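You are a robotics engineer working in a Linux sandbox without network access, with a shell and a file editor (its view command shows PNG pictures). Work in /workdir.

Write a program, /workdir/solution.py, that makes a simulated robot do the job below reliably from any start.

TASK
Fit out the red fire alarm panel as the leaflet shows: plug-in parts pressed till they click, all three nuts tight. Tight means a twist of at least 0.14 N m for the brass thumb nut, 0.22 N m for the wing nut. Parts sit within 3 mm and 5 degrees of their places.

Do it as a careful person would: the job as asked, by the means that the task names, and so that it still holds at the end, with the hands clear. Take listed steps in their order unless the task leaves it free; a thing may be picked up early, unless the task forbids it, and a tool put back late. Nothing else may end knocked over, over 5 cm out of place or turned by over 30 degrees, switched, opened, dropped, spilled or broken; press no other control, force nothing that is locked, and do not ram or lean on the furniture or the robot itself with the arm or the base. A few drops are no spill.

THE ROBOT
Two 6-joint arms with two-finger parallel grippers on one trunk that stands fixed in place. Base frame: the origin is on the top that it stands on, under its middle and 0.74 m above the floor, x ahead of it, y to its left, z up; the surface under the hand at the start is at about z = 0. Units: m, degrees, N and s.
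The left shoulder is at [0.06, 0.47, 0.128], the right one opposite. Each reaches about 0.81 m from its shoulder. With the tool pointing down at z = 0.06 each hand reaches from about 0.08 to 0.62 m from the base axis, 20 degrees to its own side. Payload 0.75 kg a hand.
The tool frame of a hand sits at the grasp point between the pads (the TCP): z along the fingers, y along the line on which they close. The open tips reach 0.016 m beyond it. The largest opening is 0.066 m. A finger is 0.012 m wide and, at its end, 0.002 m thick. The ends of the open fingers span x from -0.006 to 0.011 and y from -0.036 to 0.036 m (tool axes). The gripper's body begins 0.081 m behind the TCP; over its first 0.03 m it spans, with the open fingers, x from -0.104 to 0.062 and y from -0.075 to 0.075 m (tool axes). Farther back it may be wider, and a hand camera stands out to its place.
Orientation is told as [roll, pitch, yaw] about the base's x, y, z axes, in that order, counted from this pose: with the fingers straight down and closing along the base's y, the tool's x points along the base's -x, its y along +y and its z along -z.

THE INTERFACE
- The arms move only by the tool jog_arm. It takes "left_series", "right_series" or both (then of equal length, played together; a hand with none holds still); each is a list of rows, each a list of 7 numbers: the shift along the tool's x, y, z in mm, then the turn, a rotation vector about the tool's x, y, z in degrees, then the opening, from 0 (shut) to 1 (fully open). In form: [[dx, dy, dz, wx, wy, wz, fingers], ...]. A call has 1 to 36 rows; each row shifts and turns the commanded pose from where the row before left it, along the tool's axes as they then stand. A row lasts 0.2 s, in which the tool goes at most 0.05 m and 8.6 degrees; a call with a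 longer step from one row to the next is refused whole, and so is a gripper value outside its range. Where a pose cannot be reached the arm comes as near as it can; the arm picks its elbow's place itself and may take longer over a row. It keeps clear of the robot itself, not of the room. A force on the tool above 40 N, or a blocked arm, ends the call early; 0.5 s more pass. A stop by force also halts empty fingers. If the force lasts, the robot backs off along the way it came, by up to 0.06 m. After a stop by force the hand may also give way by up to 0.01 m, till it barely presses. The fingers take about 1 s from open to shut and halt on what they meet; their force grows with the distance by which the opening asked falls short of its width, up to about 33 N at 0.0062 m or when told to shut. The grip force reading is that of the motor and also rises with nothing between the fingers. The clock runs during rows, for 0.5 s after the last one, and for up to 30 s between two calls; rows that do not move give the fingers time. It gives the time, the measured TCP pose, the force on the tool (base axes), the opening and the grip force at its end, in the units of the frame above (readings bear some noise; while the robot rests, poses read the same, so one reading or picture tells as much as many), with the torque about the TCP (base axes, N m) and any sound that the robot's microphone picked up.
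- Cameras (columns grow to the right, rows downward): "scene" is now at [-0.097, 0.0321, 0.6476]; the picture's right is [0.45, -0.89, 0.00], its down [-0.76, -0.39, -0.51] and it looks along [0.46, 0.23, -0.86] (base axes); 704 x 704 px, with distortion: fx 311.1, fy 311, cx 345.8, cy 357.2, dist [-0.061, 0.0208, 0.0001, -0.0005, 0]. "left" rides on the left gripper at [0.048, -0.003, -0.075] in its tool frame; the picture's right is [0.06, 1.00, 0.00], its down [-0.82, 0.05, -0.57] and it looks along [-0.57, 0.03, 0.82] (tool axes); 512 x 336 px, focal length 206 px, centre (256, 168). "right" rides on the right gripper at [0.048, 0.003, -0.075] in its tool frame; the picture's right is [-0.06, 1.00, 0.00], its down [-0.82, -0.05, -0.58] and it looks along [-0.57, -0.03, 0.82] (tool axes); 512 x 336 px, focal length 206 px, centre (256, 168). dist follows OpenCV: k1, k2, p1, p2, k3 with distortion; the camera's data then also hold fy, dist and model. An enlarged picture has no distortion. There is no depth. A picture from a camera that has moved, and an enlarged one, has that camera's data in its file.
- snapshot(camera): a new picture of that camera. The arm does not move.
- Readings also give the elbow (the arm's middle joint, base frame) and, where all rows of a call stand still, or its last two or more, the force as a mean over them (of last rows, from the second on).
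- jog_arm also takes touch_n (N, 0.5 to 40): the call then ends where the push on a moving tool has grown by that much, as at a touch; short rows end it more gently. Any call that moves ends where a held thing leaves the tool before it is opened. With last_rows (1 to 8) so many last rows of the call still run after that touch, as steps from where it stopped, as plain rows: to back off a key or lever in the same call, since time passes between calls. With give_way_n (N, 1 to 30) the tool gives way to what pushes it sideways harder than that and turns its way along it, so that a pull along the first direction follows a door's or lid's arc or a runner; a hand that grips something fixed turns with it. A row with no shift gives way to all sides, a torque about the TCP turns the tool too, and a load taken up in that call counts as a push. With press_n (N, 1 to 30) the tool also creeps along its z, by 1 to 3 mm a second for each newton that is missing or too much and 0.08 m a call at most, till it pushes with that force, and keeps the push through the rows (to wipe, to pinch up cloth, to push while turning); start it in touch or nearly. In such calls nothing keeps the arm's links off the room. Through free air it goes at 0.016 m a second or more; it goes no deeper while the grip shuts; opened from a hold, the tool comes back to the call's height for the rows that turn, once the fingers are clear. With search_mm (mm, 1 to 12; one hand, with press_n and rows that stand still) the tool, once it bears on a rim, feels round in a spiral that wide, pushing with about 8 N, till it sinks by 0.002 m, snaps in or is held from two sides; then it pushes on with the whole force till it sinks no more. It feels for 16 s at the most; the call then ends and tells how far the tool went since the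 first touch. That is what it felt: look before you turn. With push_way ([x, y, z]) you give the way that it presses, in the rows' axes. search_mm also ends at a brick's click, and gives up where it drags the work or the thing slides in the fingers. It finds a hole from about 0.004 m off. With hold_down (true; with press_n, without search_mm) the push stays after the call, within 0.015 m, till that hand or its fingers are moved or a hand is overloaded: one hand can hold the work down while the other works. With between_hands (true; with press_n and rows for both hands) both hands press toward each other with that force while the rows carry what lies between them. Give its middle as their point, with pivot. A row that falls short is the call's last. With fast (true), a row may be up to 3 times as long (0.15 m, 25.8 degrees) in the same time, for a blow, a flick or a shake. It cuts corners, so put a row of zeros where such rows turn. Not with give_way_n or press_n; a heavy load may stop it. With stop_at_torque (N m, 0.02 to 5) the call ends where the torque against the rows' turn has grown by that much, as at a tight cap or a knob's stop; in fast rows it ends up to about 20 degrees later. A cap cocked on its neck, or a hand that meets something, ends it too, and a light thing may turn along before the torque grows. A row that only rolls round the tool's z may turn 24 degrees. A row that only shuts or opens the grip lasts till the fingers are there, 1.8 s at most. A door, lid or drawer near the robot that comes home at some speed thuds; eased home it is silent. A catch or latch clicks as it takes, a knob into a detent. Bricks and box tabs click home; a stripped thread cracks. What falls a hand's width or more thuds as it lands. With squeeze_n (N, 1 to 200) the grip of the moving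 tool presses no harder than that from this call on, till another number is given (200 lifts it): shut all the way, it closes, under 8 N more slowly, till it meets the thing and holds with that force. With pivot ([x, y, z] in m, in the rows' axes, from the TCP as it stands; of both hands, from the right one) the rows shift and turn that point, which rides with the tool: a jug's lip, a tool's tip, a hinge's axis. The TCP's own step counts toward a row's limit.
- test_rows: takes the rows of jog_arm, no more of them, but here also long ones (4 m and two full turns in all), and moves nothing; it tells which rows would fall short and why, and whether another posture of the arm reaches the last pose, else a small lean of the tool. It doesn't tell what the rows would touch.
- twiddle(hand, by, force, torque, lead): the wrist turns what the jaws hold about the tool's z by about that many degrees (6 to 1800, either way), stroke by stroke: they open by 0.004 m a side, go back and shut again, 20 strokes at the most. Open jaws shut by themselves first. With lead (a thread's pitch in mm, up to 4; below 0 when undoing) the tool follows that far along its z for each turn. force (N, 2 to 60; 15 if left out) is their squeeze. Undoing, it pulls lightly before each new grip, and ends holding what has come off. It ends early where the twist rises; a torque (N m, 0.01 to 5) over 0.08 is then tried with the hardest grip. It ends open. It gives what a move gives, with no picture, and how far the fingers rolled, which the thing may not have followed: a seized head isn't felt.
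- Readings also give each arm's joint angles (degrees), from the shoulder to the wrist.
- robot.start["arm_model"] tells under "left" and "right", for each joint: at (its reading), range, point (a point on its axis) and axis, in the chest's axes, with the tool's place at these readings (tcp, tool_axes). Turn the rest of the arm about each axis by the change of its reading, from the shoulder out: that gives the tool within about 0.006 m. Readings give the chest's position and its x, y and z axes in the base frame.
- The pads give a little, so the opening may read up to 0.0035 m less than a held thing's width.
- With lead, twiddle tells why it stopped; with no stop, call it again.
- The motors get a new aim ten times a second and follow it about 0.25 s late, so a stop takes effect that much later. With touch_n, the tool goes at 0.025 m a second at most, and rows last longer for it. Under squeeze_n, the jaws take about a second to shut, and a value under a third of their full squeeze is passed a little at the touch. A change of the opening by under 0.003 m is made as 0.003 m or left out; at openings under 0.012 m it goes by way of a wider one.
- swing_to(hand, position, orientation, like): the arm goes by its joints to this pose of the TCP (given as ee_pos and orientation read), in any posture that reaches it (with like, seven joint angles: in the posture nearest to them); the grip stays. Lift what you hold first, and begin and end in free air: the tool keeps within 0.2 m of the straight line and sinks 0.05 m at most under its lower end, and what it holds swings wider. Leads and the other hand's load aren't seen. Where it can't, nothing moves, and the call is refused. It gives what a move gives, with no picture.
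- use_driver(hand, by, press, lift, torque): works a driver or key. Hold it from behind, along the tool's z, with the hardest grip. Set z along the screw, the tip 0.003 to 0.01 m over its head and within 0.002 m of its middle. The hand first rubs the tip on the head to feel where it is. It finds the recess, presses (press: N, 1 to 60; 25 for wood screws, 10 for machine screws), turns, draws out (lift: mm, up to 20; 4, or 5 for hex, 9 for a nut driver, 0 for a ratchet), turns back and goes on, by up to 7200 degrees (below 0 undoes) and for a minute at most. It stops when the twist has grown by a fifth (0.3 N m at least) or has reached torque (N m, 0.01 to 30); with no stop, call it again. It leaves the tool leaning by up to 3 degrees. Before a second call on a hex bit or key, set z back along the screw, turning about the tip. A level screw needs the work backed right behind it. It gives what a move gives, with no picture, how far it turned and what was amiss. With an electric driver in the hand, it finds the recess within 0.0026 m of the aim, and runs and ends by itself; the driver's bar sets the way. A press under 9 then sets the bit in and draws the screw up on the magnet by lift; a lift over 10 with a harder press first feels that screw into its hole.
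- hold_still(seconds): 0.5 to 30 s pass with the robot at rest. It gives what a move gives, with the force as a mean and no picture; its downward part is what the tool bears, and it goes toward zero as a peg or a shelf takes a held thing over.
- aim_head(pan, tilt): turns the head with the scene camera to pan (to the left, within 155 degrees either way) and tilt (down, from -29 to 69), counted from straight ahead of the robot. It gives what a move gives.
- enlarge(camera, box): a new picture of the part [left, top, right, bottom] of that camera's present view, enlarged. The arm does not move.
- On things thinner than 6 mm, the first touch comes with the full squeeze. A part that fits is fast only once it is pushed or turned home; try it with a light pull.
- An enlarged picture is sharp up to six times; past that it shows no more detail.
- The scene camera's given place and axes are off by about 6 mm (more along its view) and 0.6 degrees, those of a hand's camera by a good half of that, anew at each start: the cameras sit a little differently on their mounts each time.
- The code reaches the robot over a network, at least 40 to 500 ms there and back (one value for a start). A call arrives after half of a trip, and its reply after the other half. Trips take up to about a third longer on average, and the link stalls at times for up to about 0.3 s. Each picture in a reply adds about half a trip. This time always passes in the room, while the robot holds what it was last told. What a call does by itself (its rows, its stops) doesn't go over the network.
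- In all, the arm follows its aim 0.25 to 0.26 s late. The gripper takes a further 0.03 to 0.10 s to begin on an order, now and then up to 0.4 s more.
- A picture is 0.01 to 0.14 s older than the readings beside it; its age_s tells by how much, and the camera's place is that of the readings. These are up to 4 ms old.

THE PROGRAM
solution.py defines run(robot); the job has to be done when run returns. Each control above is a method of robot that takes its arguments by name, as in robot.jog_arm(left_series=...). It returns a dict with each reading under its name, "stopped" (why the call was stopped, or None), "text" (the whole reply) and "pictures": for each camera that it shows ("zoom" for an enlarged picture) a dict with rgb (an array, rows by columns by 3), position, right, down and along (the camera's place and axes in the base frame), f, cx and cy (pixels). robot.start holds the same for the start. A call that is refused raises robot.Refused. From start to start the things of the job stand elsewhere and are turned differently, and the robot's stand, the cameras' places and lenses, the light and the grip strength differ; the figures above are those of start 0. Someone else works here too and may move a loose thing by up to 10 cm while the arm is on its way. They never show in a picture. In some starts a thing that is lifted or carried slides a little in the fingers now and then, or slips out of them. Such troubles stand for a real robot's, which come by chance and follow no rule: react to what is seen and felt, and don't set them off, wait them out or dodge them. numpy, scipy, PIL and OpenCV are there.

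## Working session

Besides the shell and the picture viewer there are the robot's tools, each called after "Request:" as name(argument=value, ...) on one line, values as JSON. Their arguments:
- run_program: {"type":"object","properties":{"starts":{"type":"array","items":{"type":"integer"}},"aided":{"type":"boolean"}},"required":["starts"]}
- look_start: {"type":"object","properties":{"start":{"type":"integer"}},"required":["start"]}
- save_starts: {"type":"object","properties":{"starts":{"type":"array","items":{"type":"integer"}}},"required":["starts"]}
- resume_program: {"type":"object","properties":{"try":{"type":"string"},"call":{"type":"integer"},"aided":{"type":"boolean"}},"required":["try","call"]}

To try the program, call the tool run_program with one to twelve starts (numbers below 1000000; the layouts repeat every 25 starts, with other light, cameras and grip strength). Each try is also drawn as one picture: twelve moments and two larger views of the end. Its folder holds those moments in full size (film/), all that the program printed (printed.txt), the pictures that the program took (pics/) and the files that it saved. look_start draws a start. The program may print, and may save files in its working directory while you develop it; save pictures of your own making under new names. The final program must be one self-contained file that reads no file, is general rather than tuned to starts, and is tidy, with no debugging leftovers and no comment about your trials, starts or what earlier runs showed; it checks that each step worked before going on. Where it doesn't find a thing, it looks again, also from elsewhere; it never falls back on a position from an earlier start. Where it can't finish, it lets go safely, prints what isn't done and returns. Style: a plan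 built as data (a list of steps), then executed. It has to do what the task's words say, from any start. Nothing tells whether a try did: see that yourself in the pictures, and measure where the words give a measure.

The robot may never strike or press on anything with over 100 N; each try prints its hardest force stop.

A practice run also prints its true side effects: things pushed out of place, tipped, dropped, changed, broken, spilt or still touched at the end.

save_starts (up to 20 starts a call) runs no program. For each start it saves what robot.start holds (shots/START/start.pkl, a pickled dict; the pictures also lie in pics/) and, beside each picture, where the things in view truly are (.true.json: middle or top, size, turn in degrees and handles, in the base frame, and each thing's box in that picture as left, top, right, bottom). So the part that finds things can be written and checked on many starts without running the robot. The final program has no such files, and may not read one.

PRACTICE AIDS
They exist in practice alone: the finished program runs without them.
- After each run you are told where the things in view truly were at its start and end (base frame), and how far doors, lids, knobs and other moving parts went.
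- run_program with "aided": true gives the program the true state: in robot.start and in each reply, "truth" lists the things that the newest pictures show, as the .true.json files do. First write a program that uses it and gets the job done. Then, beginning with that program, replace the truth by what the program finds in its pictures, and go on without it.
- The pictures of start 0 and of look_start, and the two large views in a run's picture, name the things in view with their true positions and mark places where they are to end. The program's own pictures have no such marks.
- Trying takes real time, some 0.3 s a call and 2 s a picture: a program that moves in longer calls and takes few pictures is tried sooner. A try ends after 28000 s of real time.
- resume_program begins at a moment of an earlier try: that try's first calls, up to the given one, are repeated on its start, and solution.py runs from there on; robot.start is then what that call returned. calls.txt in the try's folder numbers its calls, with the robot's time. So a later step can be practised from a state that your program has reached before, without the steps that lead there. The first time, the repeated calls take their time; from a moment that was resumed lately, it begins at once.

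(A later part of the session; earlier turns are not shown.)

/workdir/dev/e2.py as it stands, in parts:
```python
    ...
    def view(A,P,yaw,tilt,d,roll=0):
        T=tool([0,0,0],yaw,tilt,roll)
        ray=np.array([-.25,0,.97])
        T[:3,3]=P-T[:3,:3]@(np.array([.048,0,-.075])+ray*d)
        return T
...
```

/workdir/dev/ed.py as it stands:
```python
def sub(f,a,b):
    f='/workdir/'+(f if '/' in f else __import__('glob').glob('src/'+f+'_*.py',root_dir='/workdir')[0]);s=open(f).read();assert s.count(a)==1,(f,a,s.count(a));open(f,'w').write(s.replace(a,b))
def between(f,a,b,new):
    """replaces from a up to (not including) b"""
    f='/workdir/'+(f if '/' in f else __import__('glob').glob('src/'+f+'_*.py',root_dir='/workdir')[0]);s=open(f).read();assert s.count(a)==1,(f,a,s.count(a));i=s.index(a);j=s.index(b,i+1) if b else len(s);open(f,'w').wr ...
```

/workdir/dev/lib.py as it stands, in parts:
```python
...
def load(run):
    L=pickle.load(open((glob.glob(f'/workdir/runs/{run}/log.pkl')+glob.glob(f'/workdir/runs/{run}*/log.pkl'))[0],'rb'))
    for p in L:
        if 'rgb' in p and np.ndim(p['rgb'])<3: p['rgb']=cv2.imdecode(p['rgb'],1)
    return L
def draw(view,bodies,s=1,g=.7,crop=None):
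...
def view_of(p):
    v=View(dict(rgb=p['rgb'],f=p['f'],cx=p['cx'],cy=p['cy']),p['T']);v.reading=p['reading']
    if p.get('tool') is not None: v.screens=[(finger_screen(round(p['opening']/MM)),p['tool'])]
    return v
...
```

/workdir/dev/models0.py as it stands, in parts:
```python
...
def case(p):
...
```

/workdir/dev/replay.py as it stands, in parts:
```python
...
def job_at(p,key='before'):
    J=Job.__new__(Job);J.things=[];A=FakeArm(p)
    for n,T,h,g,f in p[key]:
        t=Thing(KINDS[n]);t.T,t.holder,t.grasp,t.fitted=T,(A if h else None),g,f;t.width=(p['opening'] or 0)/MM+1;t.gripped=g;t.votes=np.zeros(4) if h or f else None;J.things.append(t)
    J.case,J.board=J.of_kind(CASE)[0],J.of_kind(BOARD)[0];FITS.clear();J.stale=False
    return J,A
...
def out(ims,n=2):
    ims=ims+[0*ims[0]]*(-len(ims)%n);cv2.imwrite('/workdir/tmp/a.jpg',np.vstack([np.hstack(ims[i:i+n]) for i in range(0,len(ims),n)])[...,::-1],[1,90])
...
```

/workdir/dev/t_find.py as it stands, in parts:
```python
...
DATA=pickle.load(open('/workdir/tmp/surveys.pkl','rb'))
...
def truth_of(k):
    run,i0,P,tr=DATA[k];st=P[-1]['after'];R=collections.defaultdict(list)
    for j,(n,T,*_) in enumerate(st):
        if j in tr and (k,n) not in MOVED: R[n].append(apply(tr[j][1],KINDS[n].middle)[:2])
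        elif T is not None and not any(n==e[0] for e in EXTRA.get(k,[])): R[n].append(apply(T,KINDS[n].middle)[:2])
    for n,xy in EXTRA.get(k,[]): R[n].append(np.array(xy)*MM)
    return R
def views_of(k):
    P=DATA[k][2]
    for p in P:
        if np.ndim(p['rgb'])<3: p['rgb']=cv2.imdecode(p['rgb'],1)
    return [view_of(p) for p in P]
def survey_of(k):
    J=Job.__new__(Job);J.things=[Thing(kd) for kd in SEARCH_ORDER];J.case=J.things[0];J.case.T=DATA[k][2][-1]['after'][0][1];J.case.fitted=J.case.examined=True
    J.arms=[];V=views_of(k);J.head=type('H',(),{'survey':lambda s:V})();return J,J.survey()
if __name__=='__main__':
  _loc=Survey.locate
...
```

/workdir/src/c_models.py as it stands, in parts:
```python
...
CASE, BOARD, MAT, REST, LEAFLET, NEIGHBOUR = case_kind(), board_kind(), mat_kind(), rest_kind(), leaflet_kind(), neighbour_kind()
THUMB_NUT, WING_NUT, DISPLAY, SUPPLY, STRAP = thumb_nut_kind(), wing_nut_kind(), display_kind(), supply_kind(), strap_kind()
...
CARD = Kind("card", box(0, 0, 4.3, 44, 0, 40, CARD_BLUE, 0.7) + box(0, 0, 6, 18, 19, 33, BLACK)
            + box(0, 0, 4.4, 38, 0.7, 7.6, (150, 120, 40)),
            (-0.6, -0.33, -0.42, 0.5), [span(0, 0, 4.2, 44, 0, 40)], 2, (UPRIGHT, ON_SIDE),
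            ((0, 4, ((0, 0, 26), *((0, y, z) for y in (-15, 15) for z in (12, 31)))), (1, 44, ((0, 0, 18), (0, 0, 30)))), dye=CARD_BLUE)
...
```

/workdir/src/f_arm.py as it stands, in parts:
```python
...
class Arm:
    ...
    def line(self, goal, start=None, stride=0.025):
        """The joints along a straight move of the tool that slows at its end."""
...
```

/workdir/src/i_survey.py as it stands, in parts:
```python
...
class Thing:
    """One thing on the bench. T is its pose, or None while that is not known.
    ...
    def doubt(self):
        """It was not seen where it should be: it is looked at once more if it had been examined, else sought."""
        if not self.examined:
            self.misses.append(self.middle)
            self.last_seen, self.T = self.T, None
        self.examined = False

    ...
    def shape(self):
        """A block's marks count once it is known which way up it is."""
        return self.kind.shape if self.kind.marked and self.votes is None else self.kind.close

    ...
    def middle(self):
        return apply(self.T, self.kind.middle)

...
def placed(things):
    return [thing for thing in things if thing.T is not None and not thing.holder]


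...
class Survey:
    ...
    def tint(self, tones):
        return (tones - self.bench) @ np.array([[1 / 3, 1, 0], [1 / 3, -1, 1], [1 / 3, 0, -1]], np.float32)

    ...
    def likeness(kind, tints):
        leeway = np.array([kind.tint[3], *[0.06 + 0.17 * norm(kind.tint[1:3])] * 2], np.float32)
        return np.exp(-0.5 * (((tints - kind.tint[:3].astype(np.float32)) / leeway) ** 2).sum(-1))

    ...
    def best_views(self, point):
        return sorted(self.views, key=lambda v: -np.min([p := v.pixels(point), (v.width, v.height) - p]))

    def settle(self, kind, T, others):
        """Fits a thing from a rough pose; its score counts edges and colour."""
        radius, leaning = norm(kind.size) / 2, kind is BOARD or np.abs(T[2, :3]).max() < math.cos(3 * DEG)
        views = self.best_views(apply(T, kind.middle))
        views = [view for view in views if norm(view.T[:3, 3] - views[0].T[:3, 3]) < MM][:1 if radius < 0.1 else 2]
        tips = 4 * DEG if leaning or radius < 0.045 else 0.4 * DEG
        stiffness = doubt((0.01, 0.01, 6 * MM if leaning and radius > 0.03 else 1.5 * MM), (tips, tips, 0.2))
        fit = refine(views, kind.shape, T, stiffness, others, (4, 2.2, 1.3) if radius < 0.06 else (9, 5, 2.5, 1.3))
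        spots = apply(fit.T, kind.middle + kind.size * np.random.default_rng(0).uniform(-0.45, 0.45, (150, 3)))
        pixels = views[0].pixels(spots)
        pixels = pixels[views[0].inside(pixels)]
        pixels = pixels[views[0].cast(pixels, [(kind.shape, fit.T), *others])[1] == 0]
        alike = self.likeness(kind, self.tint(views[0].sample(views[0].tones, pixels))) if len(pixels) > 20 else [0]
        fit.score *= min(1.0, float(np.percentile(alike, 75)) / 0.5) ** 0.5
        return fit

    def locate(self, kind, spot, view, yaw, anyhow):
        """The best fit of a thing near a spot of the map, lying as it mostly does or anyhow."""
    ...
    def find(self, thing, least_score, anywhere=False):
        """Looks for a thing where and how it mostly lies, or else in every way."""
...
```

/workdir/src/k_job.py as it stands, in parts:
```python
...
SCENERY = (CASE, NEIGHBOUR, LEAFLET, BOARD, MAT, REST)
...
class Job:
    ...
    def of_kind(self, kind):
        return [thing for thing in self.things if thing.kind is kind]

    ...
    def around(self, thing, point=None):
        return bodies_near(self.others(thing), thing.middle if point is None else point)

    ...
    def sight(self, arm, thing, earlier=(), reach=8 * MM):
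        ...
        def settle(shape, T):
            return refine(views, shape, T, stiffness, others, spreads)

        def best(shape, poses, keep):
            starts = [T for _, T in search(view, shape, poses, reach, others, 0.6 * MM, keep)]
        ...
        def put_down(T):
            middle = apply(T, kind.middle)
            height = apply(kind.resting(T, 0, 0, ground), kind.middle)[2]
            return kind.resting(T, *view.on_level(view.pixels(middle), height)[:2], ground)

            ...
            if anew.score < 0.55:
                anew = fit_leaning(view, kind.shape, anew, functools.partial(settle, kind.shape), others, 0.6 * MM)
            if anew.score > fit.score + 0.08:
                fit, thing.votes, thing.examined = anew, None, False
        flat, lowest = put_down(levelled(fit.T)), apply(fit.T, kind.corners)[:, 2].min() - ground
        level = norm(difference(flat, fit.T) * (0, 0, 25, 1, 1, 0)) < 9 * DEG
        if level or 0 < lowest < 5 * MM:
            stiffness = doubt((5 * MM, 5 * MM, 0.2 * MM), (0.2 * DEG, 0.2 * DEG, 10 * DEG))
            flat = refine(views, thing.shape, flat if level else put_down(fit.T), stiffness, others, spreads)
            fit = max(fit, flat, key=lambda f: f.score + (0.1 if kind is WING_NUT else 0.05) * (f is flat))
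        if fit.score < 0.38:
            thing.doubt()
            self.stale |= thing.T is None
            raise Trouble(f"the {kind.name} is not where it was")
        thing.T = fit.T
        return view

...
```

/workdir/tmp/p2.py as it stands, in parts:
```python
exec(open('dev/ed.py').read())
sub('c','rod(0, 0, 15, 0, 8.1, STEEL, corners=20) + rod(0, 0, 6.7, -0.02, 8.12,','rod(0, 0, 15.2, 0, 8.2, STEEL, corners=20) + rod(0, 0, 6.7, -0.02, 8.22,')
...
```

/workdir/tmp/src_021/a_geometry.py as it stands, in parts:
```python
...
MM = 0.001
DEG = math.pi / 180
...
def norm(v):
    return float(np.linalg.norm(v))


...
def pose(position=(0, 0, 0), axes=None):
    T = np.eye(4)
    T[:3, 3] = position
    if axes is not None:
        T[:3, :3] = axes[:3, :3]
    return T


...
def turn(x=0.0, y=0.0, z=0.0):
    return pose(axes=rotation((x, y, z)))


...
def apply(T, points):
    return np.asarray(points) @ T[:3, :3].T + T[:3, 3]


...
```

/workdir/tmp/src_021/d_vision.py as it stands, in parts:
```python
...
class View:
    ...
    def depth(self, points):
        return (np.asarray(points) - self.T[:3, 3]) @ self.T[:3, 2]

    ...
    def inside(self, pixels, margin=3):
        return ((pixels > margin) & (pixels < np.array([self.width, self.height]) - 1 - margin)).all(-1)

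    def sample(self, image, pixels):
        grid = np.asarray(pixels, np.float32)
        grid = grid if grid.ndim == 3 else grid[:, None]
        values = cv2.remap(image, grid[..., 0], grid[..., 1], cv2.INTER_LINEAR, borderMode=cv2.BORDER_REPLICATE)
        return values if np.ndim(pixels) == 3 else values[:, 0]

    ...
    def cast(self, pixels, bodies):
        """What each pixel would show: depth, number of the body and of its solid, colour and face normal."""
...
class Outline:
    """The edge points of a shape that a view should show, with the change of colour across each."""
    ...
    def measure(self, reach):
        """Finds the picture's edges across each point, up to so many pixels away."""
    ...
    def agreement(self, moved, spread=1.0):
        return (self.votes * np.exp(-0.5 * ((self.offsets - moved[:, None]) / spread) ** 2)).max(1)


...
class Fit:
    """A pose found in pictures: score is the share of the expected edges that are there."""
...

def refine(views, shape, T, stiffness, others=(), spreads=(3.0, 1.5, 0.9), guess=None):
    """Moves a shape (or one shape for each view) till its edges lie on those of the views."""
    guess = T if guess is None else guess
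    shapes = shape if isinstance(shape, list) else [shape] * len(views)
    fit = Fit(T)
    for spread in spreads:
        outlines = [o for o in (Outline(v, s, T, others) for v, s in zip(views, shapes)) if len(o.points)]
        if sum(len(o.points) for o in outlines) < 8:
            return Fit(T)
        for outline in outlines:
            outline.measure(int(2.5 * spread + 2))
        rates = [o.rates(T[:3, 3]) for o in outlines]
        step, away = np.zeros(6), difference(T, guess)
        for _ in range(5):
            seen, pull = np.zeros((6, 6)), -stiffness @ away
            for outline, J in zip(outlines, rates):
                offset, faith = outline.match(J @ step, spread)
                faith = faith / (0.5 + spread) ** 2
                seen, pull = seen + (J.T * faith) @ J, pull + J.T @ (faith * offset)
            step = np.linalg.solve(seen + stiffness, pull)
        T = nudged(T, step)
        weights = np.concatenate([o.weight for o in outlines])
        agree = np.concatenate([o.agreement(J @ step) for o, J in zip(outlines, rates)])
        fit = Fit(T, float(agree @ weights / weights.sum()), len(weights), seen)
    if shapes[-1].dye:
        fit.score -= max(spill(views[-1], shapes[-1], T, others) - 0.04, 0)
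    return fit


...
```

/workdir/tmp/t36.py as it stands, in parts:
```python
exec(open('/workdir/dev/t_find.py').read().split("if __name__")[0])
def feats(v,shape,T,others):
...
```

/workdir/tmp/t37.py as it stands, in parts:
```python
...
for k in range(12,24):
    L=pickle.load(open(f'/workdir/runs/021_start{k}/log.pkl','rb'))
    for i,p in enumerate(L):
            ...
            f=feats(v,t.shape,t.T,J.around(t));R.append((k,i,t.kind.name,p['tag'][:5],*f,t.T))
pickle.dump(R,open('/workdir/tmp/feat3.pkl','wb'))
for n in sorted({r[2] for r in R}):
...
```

```bash
cd /workdir && python3 - <<'E'
exec(open('dev/ed.py').read())
sub('d','''def refine(views,''','''def borrowed(view, shape, T, others):
    """The share of a shape's edges, beyond chance, that run on past its ends and so belong to something larger."""
    outline = Outline(view, shape, T, others, most=200)
    pixels, along = outline.pixels, outline.across[:, ::-1] * (1, -1)
    if len(pixels) < 8:
        return 0.0

    def edge_at(run, spread):
        outline.pixels = pixels + run * along
        outline.measure(4)
        return outline.agreement(np.zeros(len(pixels)), spread) * view.inside(outline.pixels)

    ends = view.pixels(apply(T, shape.boxes.reshape(-1, 3))) @ along.T - (pixels * along).sum(1)
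    mm = MM * view.f / view.depth(apply(T, shape.middle))
    beyond = [np.minimum(edge_at(end[:, None] + 2 * way, 2), edge_at(end[:, None] + 7 * way, 2.5))
              for end, way in ((ends.max(0), mm), (ends.min(0), -mm))]
    return max(float(np.average(np.minimum(edge_at(0, 1), np.maximum(*beyond)), weights=outline.weight)) - 0.12, 0.0)


def refine(views,''')
E
cat > tmp/t38.py <<'E'
exec(open('/workdir/dev/t_find.py').read().split("if __name__")[0])
R=pickle.load(open('/workdir/tmp/feat3.pkl','rb'));Q=[];ims=[]
for k in range(12,24):
    L=pickle.load(open(f'/workdir/runs/021_start{k}/log.pkl','rb'))
    for r in R:
        if r[0]!=k: continue
        p=dict(L[r[1]]);p['rgb']=cv2.imdecode(p['rgb'],1);J,A=job_at(p,'after');v=view_of(p)
        t=[t for t in J.things if t.T is not None and np.allclose(t.T,r[-1])][0]
        b=borrowed(v,t.shape,t.T,J.around(t));Q.append((r[4]-b,b,*r[:3]))
        if r[4]-b<.4 or b>.08:
            im=cv2.resize(draw(v,[t.body]),(240,158),interpolation=cv2.INTER_AREA);cv2.putText(im,f'{k} #{r[1]} {r[2][:6]} {r[4]*100:.0f}-{b*100:.0f}',(2,12),0,.45,(255,255,0),1);ims.append((r[2],r[4]-b,im))
print(len(Q),len(ims),np.percentile([q[1] for q in Q],(50,75,90,95)))
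ims=[i[2] for i in sorted(ims,key=lambda i:i[:2])];out(ims[:48],6)
E
python3 tmp/t38.py
```

```text
955 41 [0.    0.    0.02  0.045]
```

View /workdir/tmp/a.jpg

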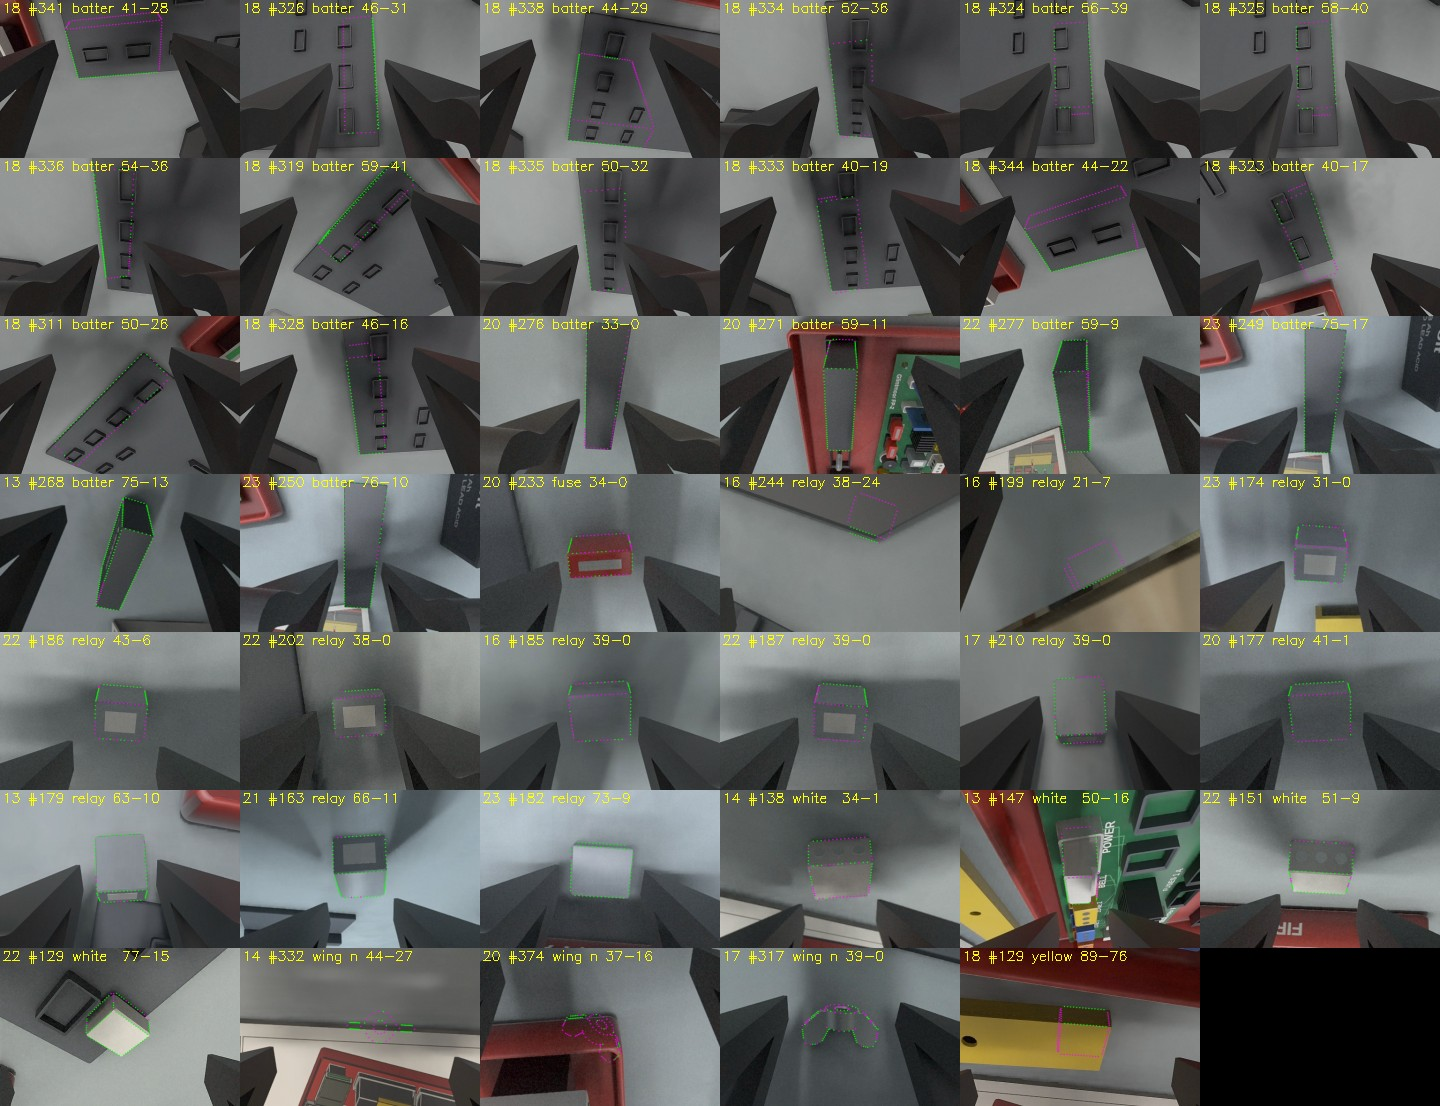

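```bash
cd /workdir && python3 - <<'E'
exec(open('dev/ed.py').read())
sub('k','''            return refine(views, shape, T, stiffness, others, spreads)

        def best''','''            found = refine(views, shape, T, stiffness, others, spreads)
            return Fit(found.T, found.score - borrowed(view, shape, found.T, others))

        def best''')
sub('k','''            flat = refine(views, thing.shape, flat if level else put_down(fit.T), stiffness, others, spreads)''','''            flat = settle(thing.shape, flat if level else put_down(fit.T))''')
sub('k','''        if fit.score < 0.38:
            thing.doubt()''','''        if fit.score < (0.3 if earlier else 0.36):
            thing.doubt()''')
sub('i','''        spots = apply(fit.T, kind.middle + kind.size''','''        fit.score -= borrowed(views[0], kind.shape, fit.T, others) if kind.grips else 0
        spots = apply(fit.T, kind.middle + kind.size''')
E
python3 - <<'E'
exec(open('/workdir/dev/t_find.py').read().split("if __name__")[0])
R=pickle.load(open('/workdir/tmp/feat.pkl','rb'))
for k in DATA:
    V=views_of(k);S=None;s=''
    for r in R:
        if r[0]==k and r[1]=='thumb nut' and r[2]:
            if S is None: S=Survey(V,[])
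            v=V[r[9]];kind=THUMB_NUT;T=r[8]
            spots = apply(T, kind.middle + kind.size * np.random.default_rng(0).uniform(-0.45, 0.45, (150, 3)));px=v.pixels(spots);px=px[v.cast(px,[(kind.shape,T)])[1]==0]
            t=S.tint(v.sample(v.tones,px));s+=f' {np.median(t,0).round(2)} {np.percentile(S.likeness(kind,t),75):.2f}'
    print(k,s)
E
```

```text
0  [-0.36  0.22  0.73] 0.94 [0.13 0.11 0.81] 0.69
1  [-0.2   0.23  0.63] 0.96 [-0.52  0.22  0.65] 0.86
2  [-0.53  0.2   0.68] 0.85 [-0.03  0.22  0.79] 0.87
3  [-0.5   0.2   0.64] 0.87 [-0.19  0.21  0.76] 0.96
4  [-0.04  0.22  0.67] 0.88 [-0.44  0.21  0.58] 0.92
5  [-0.38  0.15  0.54] 0.74 [-0.53  0.19  0.64] 0.87
6  [-0.54  0.23  0.7 ] 0.86 [0.07 0.22 0.76] 0.83
7  [-0.51  0.24  0.69] 0.84 [0.12 0.22 0.78] 0.79
8  [-0.34  0.23  0.64] 0.95 [-0.48  0.21  0.63] 0.86
9  [-0.55  0.19  0.66] 0.83 [0.44 0.08 0.64] 0.47
10  [-0.33  0.22  0.67] 0.96 [-0.68  0.21  0.66] 0.86
11  [-0.54  0.19  0.62] 0.89 [-0.46  0.19  0.65] 0.90
13  [0.21 0.21 0.72] 0.75 [-0.55  0.19  0.61] 0.89
14  [-0.5   0.18  0.67] 0.90 [-0.42  0.17  0.6 ] 0.91
15  [-0.24  0.21  0.68] 0.98 [-0.49  0.16  0.65] 0.85
16  [-0.47  0.22  0.63] 0.87 [0.01 0.23 0.68] 0.83
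17  [-0.56  0.18  0.65] 0.80 [ 0.49 -0.03  0.42] 0.10 [ 0.49 -0.03  0.42] 0.10
18  [-0.52  0.21  0.65] 0.86 [-0.64  0.21  0.61] 0.82
20  [-0.54  0.21  0.66] 0.84 [-0.47  0.22  0.67] 0.88
21  [-0.65  0.2   0.63] 0.71 [0.03 0.23 0.75] 0.85
22  [-0.55  0.17  0.65] 0.82 [-0.52  0.19  0.6 ] 0.90
23  [-0.5   0.19  0.66] 0.85 [-0.09  0.22  0.74] 0.94
```

```bash
cd /workdir && python3 - <<'E'
exec(open('dev/ed.py').read())
sub('i','''        leeway = np.array([kind.tint[3], *[0.06 + 0.17 * norm(kind.tint[1:3])] * 2], np.float32)
        return np.exp(-0.5 * (((tints - kind.tint[:3].astype(np.float32)) / leeway) ** 2).sum(-1))''','''        """How well tints go with a kind of thing; where it glares, its colour is washed out."""
        leeway = np.array([kind.tint[3], *[0.06 + 0.17 * norm(kind.tint[1:3])] * 2], np.float32)
        usual = [kind.tint[:3], kind.tint[:3] * (1, 0.2, 0.65) + (0.7, 0, 0)][:1 + (kind is THUMB_NUT)]
        return np.exp(-0.5 * np.min([(((tints - tint.astype(np.float32)) / leeway) ** 2).sum(-1) for tint in usual], 0))''')
E
(python3 dev/t_find.py 0 1 2 3 4 5 6 7 8 9 10 > tmp/o1.txt & python3 dev/t_find.py 11 13 14 15 16 17 18 20 21 22 23 > tmp/o2.txt; wait); cat tmp/o1.txt tmp/o2.txt | cut -c1-260
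```

```text
0 15s 
1 11s 
2 10s 
3 9s 
4 16s 
5 13s  | leaflet FALSE [562. -13.] 50 42 52
6 13s 
7 17s  | leaflet FALSE [558. 275.] 71
8 22s  | wing nut FALSE [440.  81.] 45 25 23 2 25 45 32 32 2 27 25 30 1 31
9 27s  | display FALSE [184. 628.] 25 15 19 17 19 31 27 69
10 15s  | board rest MISSING 13 18 12 10 25 10 10 25 1 0 5 7 1 6
11 22s  | wing nut FALSE [ 503. -174.] 41 29 38 24 27 41 35 38 4 26 23 2 13 24
13 13s 
14 10s 
15 9s  | leaflet FALSE [525.  30.] 79
16 24s  | relay MISSING 70* 41 32 10 11 0 32 38 41 0 0 0 0 0 31
17 12s  | circuit board FALSE [177. 243.] 50 | board rest FALSE [221. 293.] 81
18 11s  | battery FALSE [399. 298.] 80* 20 25 84
20 23s  | wing nut MISSING 26 32 28 26 28 26 32 28 1 28 0 0 0 30
21 13s 
22 14s 
23 13s 
```

```bash
cd /workdir && python3 - <<'E'
exec(open('/workdir/dev/t_find.py').read().split("if __name__")[0])
ims=[]
for k in (8,11,20):
    C=pickle.load(open(f'/workdir/tmp/cand{k}.pkl','rb'));V=views_of(k);S=Survey.__new__(Survey);S.views=V
    c=sorted([c for c in C if c[0]=='wing nut'],key=lambda c:-c[2])
    print(k,truth_of(k)['wing nut'],[((x[1][:2,3]*1000).round(),round(x[2],2)) for x in c[:5]])
    for x in (c[0],):
        v=S.best_views(x[1][:3,3])[0];ims.append(draw(v,[(WING_NUT.shape,x[1])],s=4,crop=400));p=v.pixels(apply(x[1],WING_NUT.middle))
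        ims.append(cv2.resize(cv2.getRectSubPix((255*(v.rgb/255.)**.7).astype('u1'),(100,100),tuple(map(float,p))),(400,400),interpolation=cv2.INTER_CUBIC));print(x[1].round(2))
out(ims[::2]+ims[1::2],3)
E
```

```text
8 [array([0.512, 0.192])] [(array([437.,  90.]), 0.45), (array([437.,  90.]), 0.45), (array([ 95., 640.]), 0.32), (array([ 84., 640.]), 0.32), (array([106., 113.]), 0.31)]
[[ 0.94 -0.2   0.28  0.44]
 [ 0.28 -0.01 -0.96  0.09]
 [ 0.19  0.98  0.05  0.01]
 [ 0.    0.    0.    1.  ]]
11 [array([0.532, 0.13 ])] [(array([ 494., -171.]), 0.41), (array([ 494., -171.]), 0.41), (array([538., 203.]), 0.38), (array([538., 203.]), 0.38), (array([538., 246.]), 0.35)]
[[ 0.3  -0.02  0.95  0.49]
 [ 0.95  0.03 -0.3  -0.17]
 [-0.02  1.    0.02  0.01]
 [ 0.    0.    0.    1.  ]]
20 [array([ 0.521, -0.148])] [(array([100., 663.]), 0.32), (array([100., 663.]), 0.32), (array([417., 329.]), 0.3), (array([554., 283.]), 0.28), (array([554., 283.]), 0.28)]
[[ 0.43 -0.02  0.9   0.1 ]
 [ 0.9  -0.05 -0.43  0.66]
 [ 0.05  1.   -0.    0.01]
 [ 0.    0.    0.    1.  ]]
```

View /workdir/tmp/a.jpg

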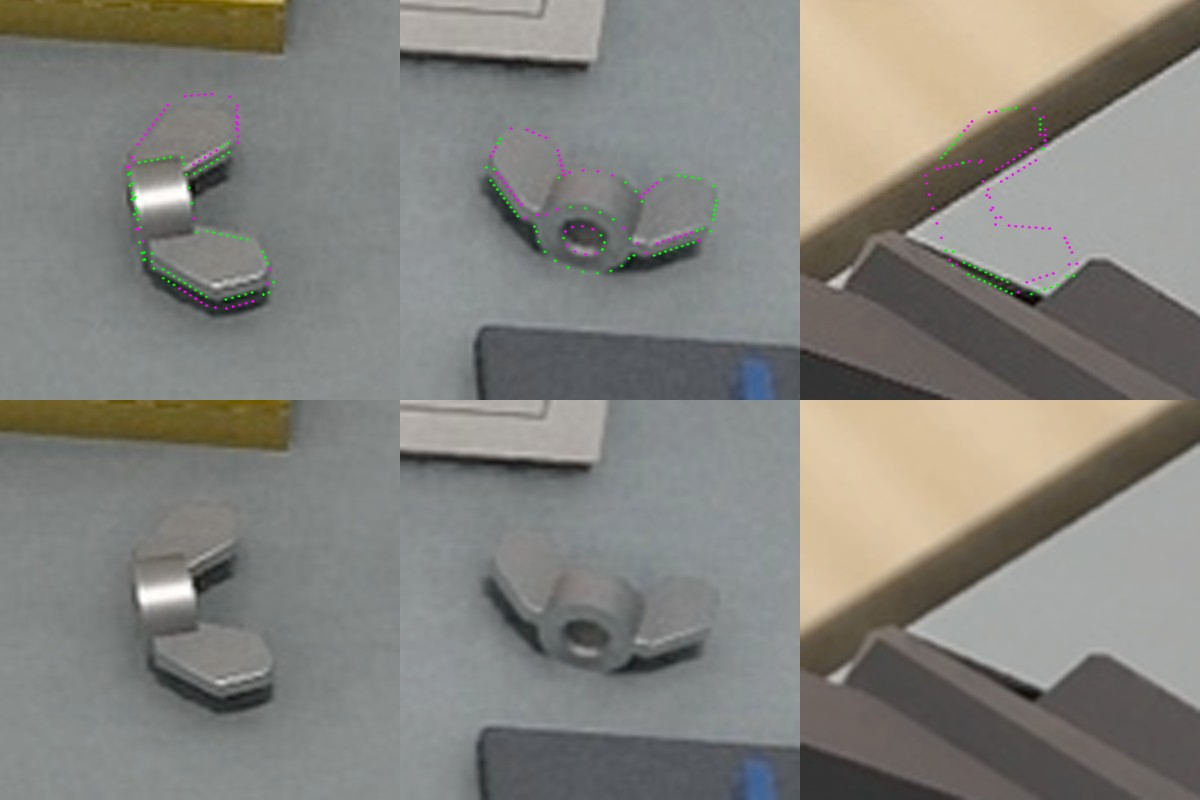

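```bash
cd /workdir && python3 - <<'E'
exec(open('/workdir/dev/t_find.py').read().split("if __name__")[0])
k=20;J,S=survey_of(k)
print([(t.kind.name,(t.middle[:2]*1000).round().tolist()) for t in placed(J.things)])
C=pickle.load(open(f'/workdir/tmp/cand{k}.pkl','rb'));print([((x[1][:2,3]*1000).round().tolist(),round(x[2],2)) for x in C if x[0]=='wing nut'])
p=np.array([.521,-.148,.005]);v=S.best_views(p)[0]
im=cv2.resize(cv2.getRectSubPix((255*(v.rgb/255.)**.7).astype('u1'),(300,300),tuple(map(float,v.pixels(p)))),(600,600),interpolation=cv2.INTER_CUBIC)
out([im],1)
E
grep -n "wing" runs/021_start20/trace.txt | head -12
```

```text
[('case', [337.0, 88.0]), ('neighbour', [414.0, -457.0]), ('leaflet', [585.0, 78.0]), ('circuit board', [239.0, 415.0]), ('mat', [346.0, -215.0]), ('board rest', [247.0, 379.0]), ('strap', [492.0, 156.0]), ('battery', [549.0, 421.0]), ('battery', [380.0, 576.0]), ('power supply', [423.0, 373.0]), ('display', [571.0, -210.0]), ('blue plug', [172.0, 210.0]), ('card', [421.0, -189.0]), ('card', [421.0, -137.0]), ('orange plug', [237.0, -356.0]), ('yellow plug', [418.0, -325.0]), ('fuse', [388.0, -258.0]), ('fuse', [216.0, -156.0]), ('thumb nut', [336.0, -375.0]), ('thumb nut', [406.0, -98.0]), ('white plug', [139.0, 122.0]), ('buzzer', [147.0, -131.0]), ('relay', [121.0, 61.0]), ('relay', [468.0, -289.0])]
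[([367.0, 523.0], 0.26), ([100.0, 663.0], 0.32), ([554.0, 283.0], 0.28), ([455.0, -281.0], 0.26), ([555.0, 243.0], 0.28), ([367.0, 523.0], 0.26), ([100.0, 663.0], 0.32), ([554.0, 283.0], 0.28), ([234.0, 83.0], 0.01), ([555.0, 243.0], 0.28), ([228.0, 68.0], 0.0), ([232.0, 120.0], 0.0), ([233.0, 119.0], 0.0), ([417.0, 329.0], 0.3)]
2:   1s swing moved [-0.7  0.6  0.7] bias was [0. 0. 0. 0. 0. 0.] 
4:   7s swing moved [-0.2  1.1  0. ] bias was [ 0.2  0.1 -0.   0.  -0.   0.3] 
5:   8s swing moved [ 0.2  0.1 -0.1] bias was [0. 0. 0. 0. 0. 0.] 
7:   13s swing moved [-0.1  0.  -0.1] bias was [ 0.1 -0.1  0.2 -0.  -0.   0.1] 
33:   82s swing moved [-0.2 -0.  -0.4] bias was [ 0.1  0.2 -0.3 -0.   0.4  0.1] 
54:   140s swing moved [-0.1 -0.5 -0.1] bias was [-0.3  0.2 -0.2  0.1  0.1 -0.4] 
60:   182s swing moved [-0.2  0.2 -0.4] bias was [ 0.1 -0.2  0.3 -0.  -0.1  0.2] 
65:   187s swing moved [-0.1  0.6  0. ] bias was [ 0.1 -0.   0.  -0.1  0.1  0.2] 
79:   206s swing moved [ 0.1 -0.1 -0. ] bias was [ 0.2 -0.2  0.4 -0.2 -0.3  0.4] 
104:   235s swing moved [-1.1  1.8 -4.4] bias was [ 0.  -0.3  0.6 -0.1 -0.1  0.2] 
108:   246s swing moved [ 0.9  0.1 -1.1] bias was [ 0.1  0.   0.3 -0.1 -0.3  0. ] 
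111:   252s swing moved [-1.  -1.  -2.8] bias was [ 0.  -0.4  0.7  0.  -0.4  0.1] 
```

View /workdir/tmp/a.jpg

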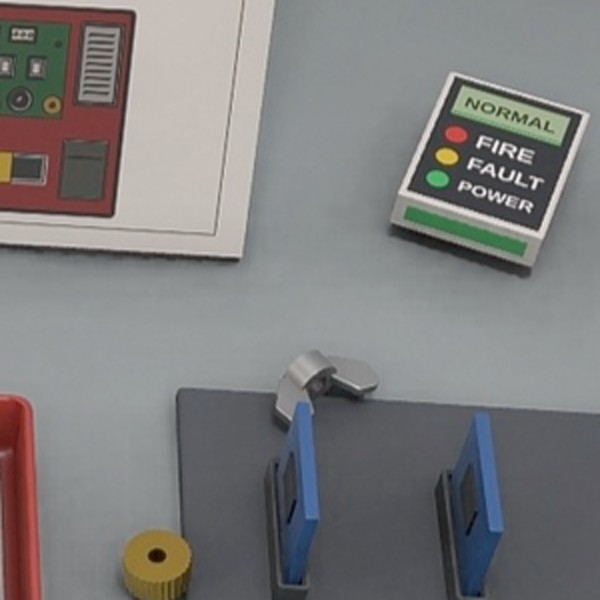

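```bash
cd /workdir && python3 - <<'E'
exec(open('/workdir/dev/t_find.py').read().split("if __name__")[0])
k=20;J,S=survey_of(k)
for anyw in (False,True):
  print([(i,(s[:2]*1000).round().tolist()) for i,(s,v,y) in enumerate(itertools.islice(S.spots(WING_NUT,anyw),60)) if norm(s[:2]-(.475,-.14))<.035])
t0=time.time()
for i,(s,v,y) in enumerate(itertools.islice(S.spots(WING_NUT,True),30)):
    f=S.locate(WING_NUT,s,v,y,True);print(i,(s[:2]*1000).round(),round(f.score,2),end='; ')
print(time.time()-t0)
for t in J.of_kind(CARD): t.T=None
print([(i,(s[:2]*1000).round().tolist()) for i,(s,v,y) in enumerate(itertools.islice(S.spots(WING_NUT,True),60)) if norm(s[:2]-(.475,-.14))<.035])
E
```

```text
[(18, [477.0, -149.0])]
[(31, [477.0, -149.0])]
0 [368. 508.] 0.26; 1 [106. 628.] 0.32; 2 [534. 278.] 0.28; 3 [226.  77.] 0.01; 4 [532. 232.] 0.28; 5 [226.  59.] 0.0; 6 [223. 132.] 0.0; 7 [223. 104.] 0.0; 8 [427. 319.] 0.3; 9 [230. -50.] 0.24; 10 [226.  37.] 0.01; 11 [530. 161.] 0.28; 12 [539. 378.] 0.27; 13 [226.  11.] 0.06; 14 [222. 157.] 0.04; 15 [528. -13.] 0.26; 16 [576. 365.] 0.34; 17 [529.  30.] 0.24; 18 [220. 197.] 0.11; 19 [213. 272.] 0.35; 20 [528. -81.] 0.25; 21 [529. 103.] 0.28; 22 [228. -10.] 0.02; 23 [190. 488.] 0.27; 24 [ 528. -118.] 0.31; 25 [228. -34.] 0.31; 26 [216. -12.] 0.01; 27 [532. 192.] 0.23; 28 [271. 251.] 0.0; 29 [138. 110.] 0.38; 23.050831079483032
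[(27, [477.0, -149.0])]
```

```bash
cd /workdir && cat > tmp/t39.py <<'E'
exec(open('/workdir/dev/t_find.py').read().split("if __name__")[0])
ims=[]
for k in DATA:
    V=views_of(k);J=Job.__new__(Job);J.things=[Thing(kd) for kd in SCENERY[:3]];J.case=J.things[0];J.case.T=DATA[k][2][-1]['after'][0][1]
    S=Survey(V,J.things);F=[];_l=S.locate
    def loc(*a): f=_l(*a);F.append(round(f.score,2));return f
    S.locate=loc
    S.find(J.things[1],S.GOOD);F.clear();S.find(J.things[2],S.GOOD);T=J.things[2].T
    if T is None: print(k,'missing',F);continue
    print(k,(T[:3,3]*1000).round(),round(math.atan2(T[1,0],T[0,0])/DEG,1),F,'case',(J.case.T[:2,3]*1000).round(),'nb',(J.things[1].T[:3,3]*1000).round())
    if k in (5,7,15,20,0,16):
        v=S.best_views(apply(T,(.15,0,0)))[0];im=draw(v,[(LEAFLET.shape,T)]);im=cv2.getRectSubPix(im,(460,330),tuple(map(float,v.pixels(apply(T,(.16,.01,.02))))));cv2.putText(im,str(k),(2,14),0,.6,(255,255,0));ims.append(im)
out(ims,3)
E
python3 tmp/t39.py
```

```text
0 [537. 293.  -1.] -92.6 [0.5, 0.75] case [337. 295.] nb [ 412. -252.   -1.]
1 [556.  29.  -2.] -90.9 [0.7] case [350.  31.] nb [ 414. -502.    0.]
2 [543. 201.  -1.] -87.1 [0.59] case [337. 189.] nb [ 419. -355.   -1.]
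3 [559. 133.  -4.] -93.8 [0.7] case [351. 128.] nb [ 410. -408.   -0.]
4 [566. -16.  -2.] -91.2 [0.72] case [354. -23.] nb [ 414. -562.    0.]
5 [534. -12.  -4.] -92.7 [0.5, 0.42, 0.52] case [345.  -4.] nb [ 418. -550.    1.]
6 [552. -14.  -6.] -87.5 [0.37, 0.46, 0.77] case [349. -18.] nb [ 419. -551.    1.]
7 [529. 276.  -1.] -92.1 [0.71] case [336. 286.] nb [ 412. -254.   -1.]
8 [536. 184.  -1.] -89.2 [0.89] case [206. 197.] nb [ 413. -351.   -1.]
9 [535. 279.  -1.] -91.8 [0.71] case [335. 289.] nb [ 414. -251.   -1.]
10 [556. -20.  -6.] -88.2 [0.75] case [337. -11.] nb [ 413. -558.    1.]
11 [548.  33.  -3.] -92.8 [0.64] case [346.  33.] nb [ 414. -502.    0.]
13 [567.  49.  -3.] -91.0 [0.69] case [352.  29.] nb [ 419. -506.    0.]
14 [548. 150.  -4.] -89.7 [0.54] case [239.  92.] nb [ 416. -397.   -0.]
15 [496.  29.  -9.] -89.7 [0.79] case [296.  32.] nb [ 366. -499.    1.]
16 [560.  77.  -2.] -90.9 [0.72] case [346.  81.] nb [ 417. -456.   -0.]
17 [565. -15.  -2.] -89.3 [0.71] case [354. -19.] nb [ 417. -555.    1.]
18 [561. -28.  -5.] -87.6 [0.76] case [350. -18.] nb [ 417. -553.    1.]
20 [556.  78.  -1.] -91.0 [0.71] case [337.  88.] nb [ 414. -457.    0.]
21 [553. -19.  -6.] -87.6 [0.76] case [347. -18.] nb [ 417. -554.    1.]
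22 [520.  95.  -2.] -94.5 [0.61] case [303.  84.] nb [ 370. -451.    0.]
23 [504.  35.  -2.] -91.4 [0.51, 0.66] case [252.  25.] nb [ 360. -506.    1.]
```

View /workdir/tmp/a.jpg

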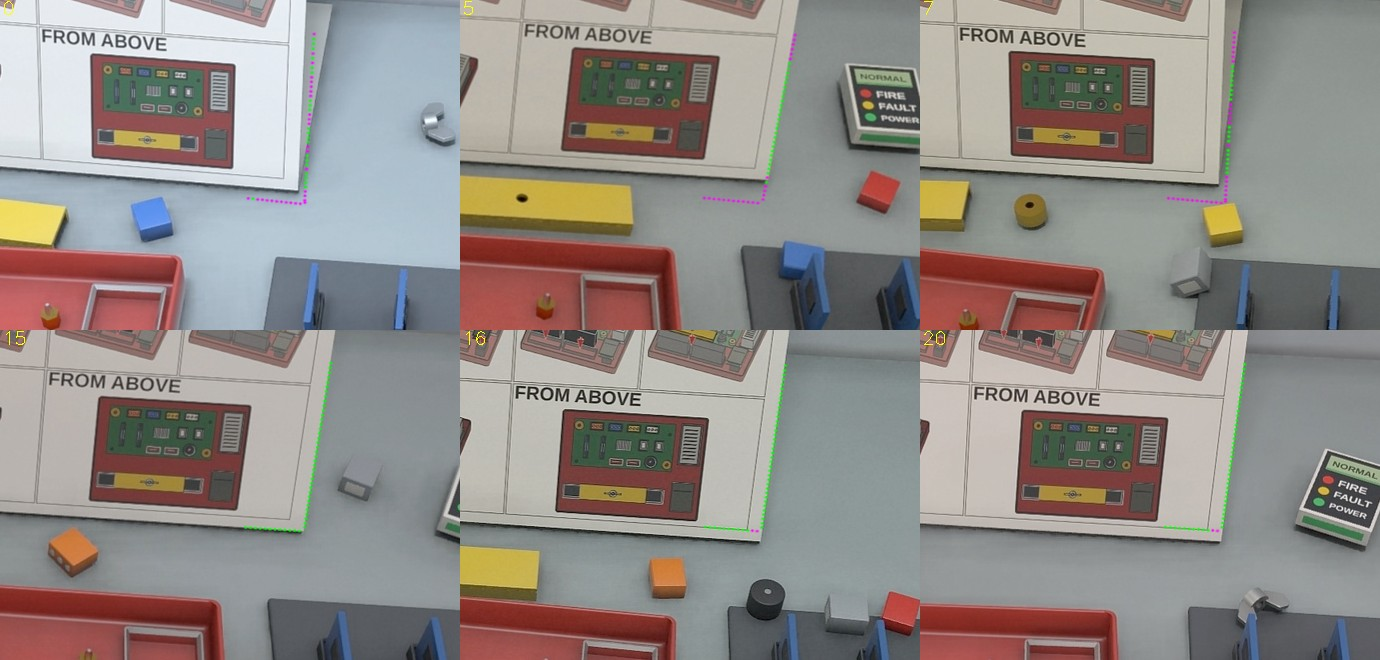

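```bash
cd /workdir && sed -n 1,102p src/b_solids.py | grep -n "^def \|^class \|^[A-Z_]* =\|    def __init__" ; sed -n '/^class Solid/,/^class Shape/p' src/b_solids.py | head -40; cat > tmp/t40.py <<'E'
exec(open('/workdir/dev/t_find.py').read().split("if __name__")[0])
ims=[]
for k,x,y,yaw in ((15,496,29,-89.7),(8,536,184,-89.2)):
    V=views_of(k);T=pose((x*MM,y*MM,0),turn(z=yaw*DEG));S=Survey.__new__(Survey);S.views=V
    u,v=np.meshgrid(np.arange(-240,240,.4),np.arange(150,-30,-.4));a=math.atan(.54)
    P=apply(T,np.stack([u,v*math.sin(a),v*math.cos(a)],-1)*MM);im=np.zeros((*u.shape,3),'u1');m=np.zeros(u.shape)
    for vw in V:
        px=vw.pixels(P);ins=np.minimum(px,np.array([vw.width,vw.height])-1-px).min(2);b=(ins>m)&(vw.depth(P)>.03);im[b]=vw.sample(vw.rgb,px)[b];m[b]=ins[b]
    for g in range(-200,201,50): cv2.line(im,(int((g+240)/.4),370),(int((g+240)/.4),380),(255,0,255));cv2.putText(im,str(g),(int((g+240)/.4),395),0,.4,(255,0,255))
    for g in range(0,150,20): cv2.line(im,(1150,int((150-g)/.4)),(1165,int((150-g)/.4)),(255,0,255));cv2.putText(im,str(g),(1167,int((150-g)/.4)),0,.4,(255,0,255))
    ims.append(im)
out(ims,1)
E
python3 tmp/t40.py
```

```text
5:MOST_FACES = 26
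8:class Solid:
11:    def __init__(self, first, second, colour, bevel=0.0, rims=(True, True), sides=True):
32:def oblong(x, y, length, width, z):
36:def circle(x, y, diameter, z, corners=24, start=0.0):
41:def box(x, y, length, width, low, high, colour, bevel=0.0, **edges):
45:def rod(x, y, diameter, low, high, colour, tip=None, corners=24, start=0.0, bevel=0.0, **edges):
50:def walls(outline, profile, colour, bevel=0.0, sides=True):
56:def rim_profile(low, high, wall, lead):
61:def collar(x, y, length, width, low, high, wall, colour, lead=0.0, **edges):
67:def ring(x, y, diameter, low, high, wall, colour, lead=0.0, corners=20, **edges):
72:class Shape:
77:    def __init__(self, solids, spacing=2.0, dye=None):
class Solid:
    """The convex body between two polygons with matching corners; its colour may be a pair (sides, top)."""

    def __init__(self, first, second, colour, bevel=0.0, rims=(True, True), sides=True):
        a, b = np.array(first, float) * MM, np.array(second, float) * MM
        self.corners = np.vstack([a, b])
        self.bevel = bevel * MM
        a2, b2 = np.roll(a, -1, 0), np.roll(b, -1, 0)
        normals = unit(np.vstack([np.cross(b2 - a, b - a2), np.cross(a, a2).sum(0), np.cross(b, b2).sum(0)]))
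        middles = np.vstack([(a + a2 + b + b2) / 4, a.mean(0), b.mean(0)])
        normals *= np.sign(((middles - self.corners.mean(0)) * normals).sum(1))[:, None]
        self.planes = np.c_[normals, -(normals * middles).sum(1)]
        sides_colour, top_colour = np.broadcast_to(colour, (2, 3))
        self.colours = np.where(normals[:, 2:] > 0.9, top_colour, sides_colour)
        self.edges = []
        for i in range(len(a)):
            if rims[0]:
                self.edges.append((a[i], a2[i], normals[i], normals[-2]))
            if rims[1]:
                self.edges.append((b[i], b2[i], normals[i], normals[-1]))
            if sides is True or (sides and i in sides):
                self.edges.append((a[i], b[i], normals[i], normals[(i - 1) % len(a)]))


def oblong(x, y, length, width, z):
    return [(x + i * length / 2, y + j * width / 2, z) for i, j in ((-1, -1), (1, -1), (1, 1), (-1, 1))]


def circle(x, y, diameter, z, corners=24, start=0.0):
    angles = start + np.arange(corners) * 2 * math.pi / corners
    return [(x + diameter / 2 * math.cos(a), y + diameter / 2 * math.sin(a), z) for a in angles]


def box(x, y, length, width, low, high, colour, bevel=0.0, **edges):
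    return [Solid(oblong(x, y, length, width, low), oblong(x, y, length, width, high), colour, bevel, **edges)]


def rod(x, y, diameter, low, high, colour, tip=None, corners=24, start=0.0, bevel=0.0, **edges):
    return [Solid(circle(x, y, diameter, low, corners, start), circle(x, y, tip or diameter, high, corners, start),
                  colour, bevel, **edges)]
```

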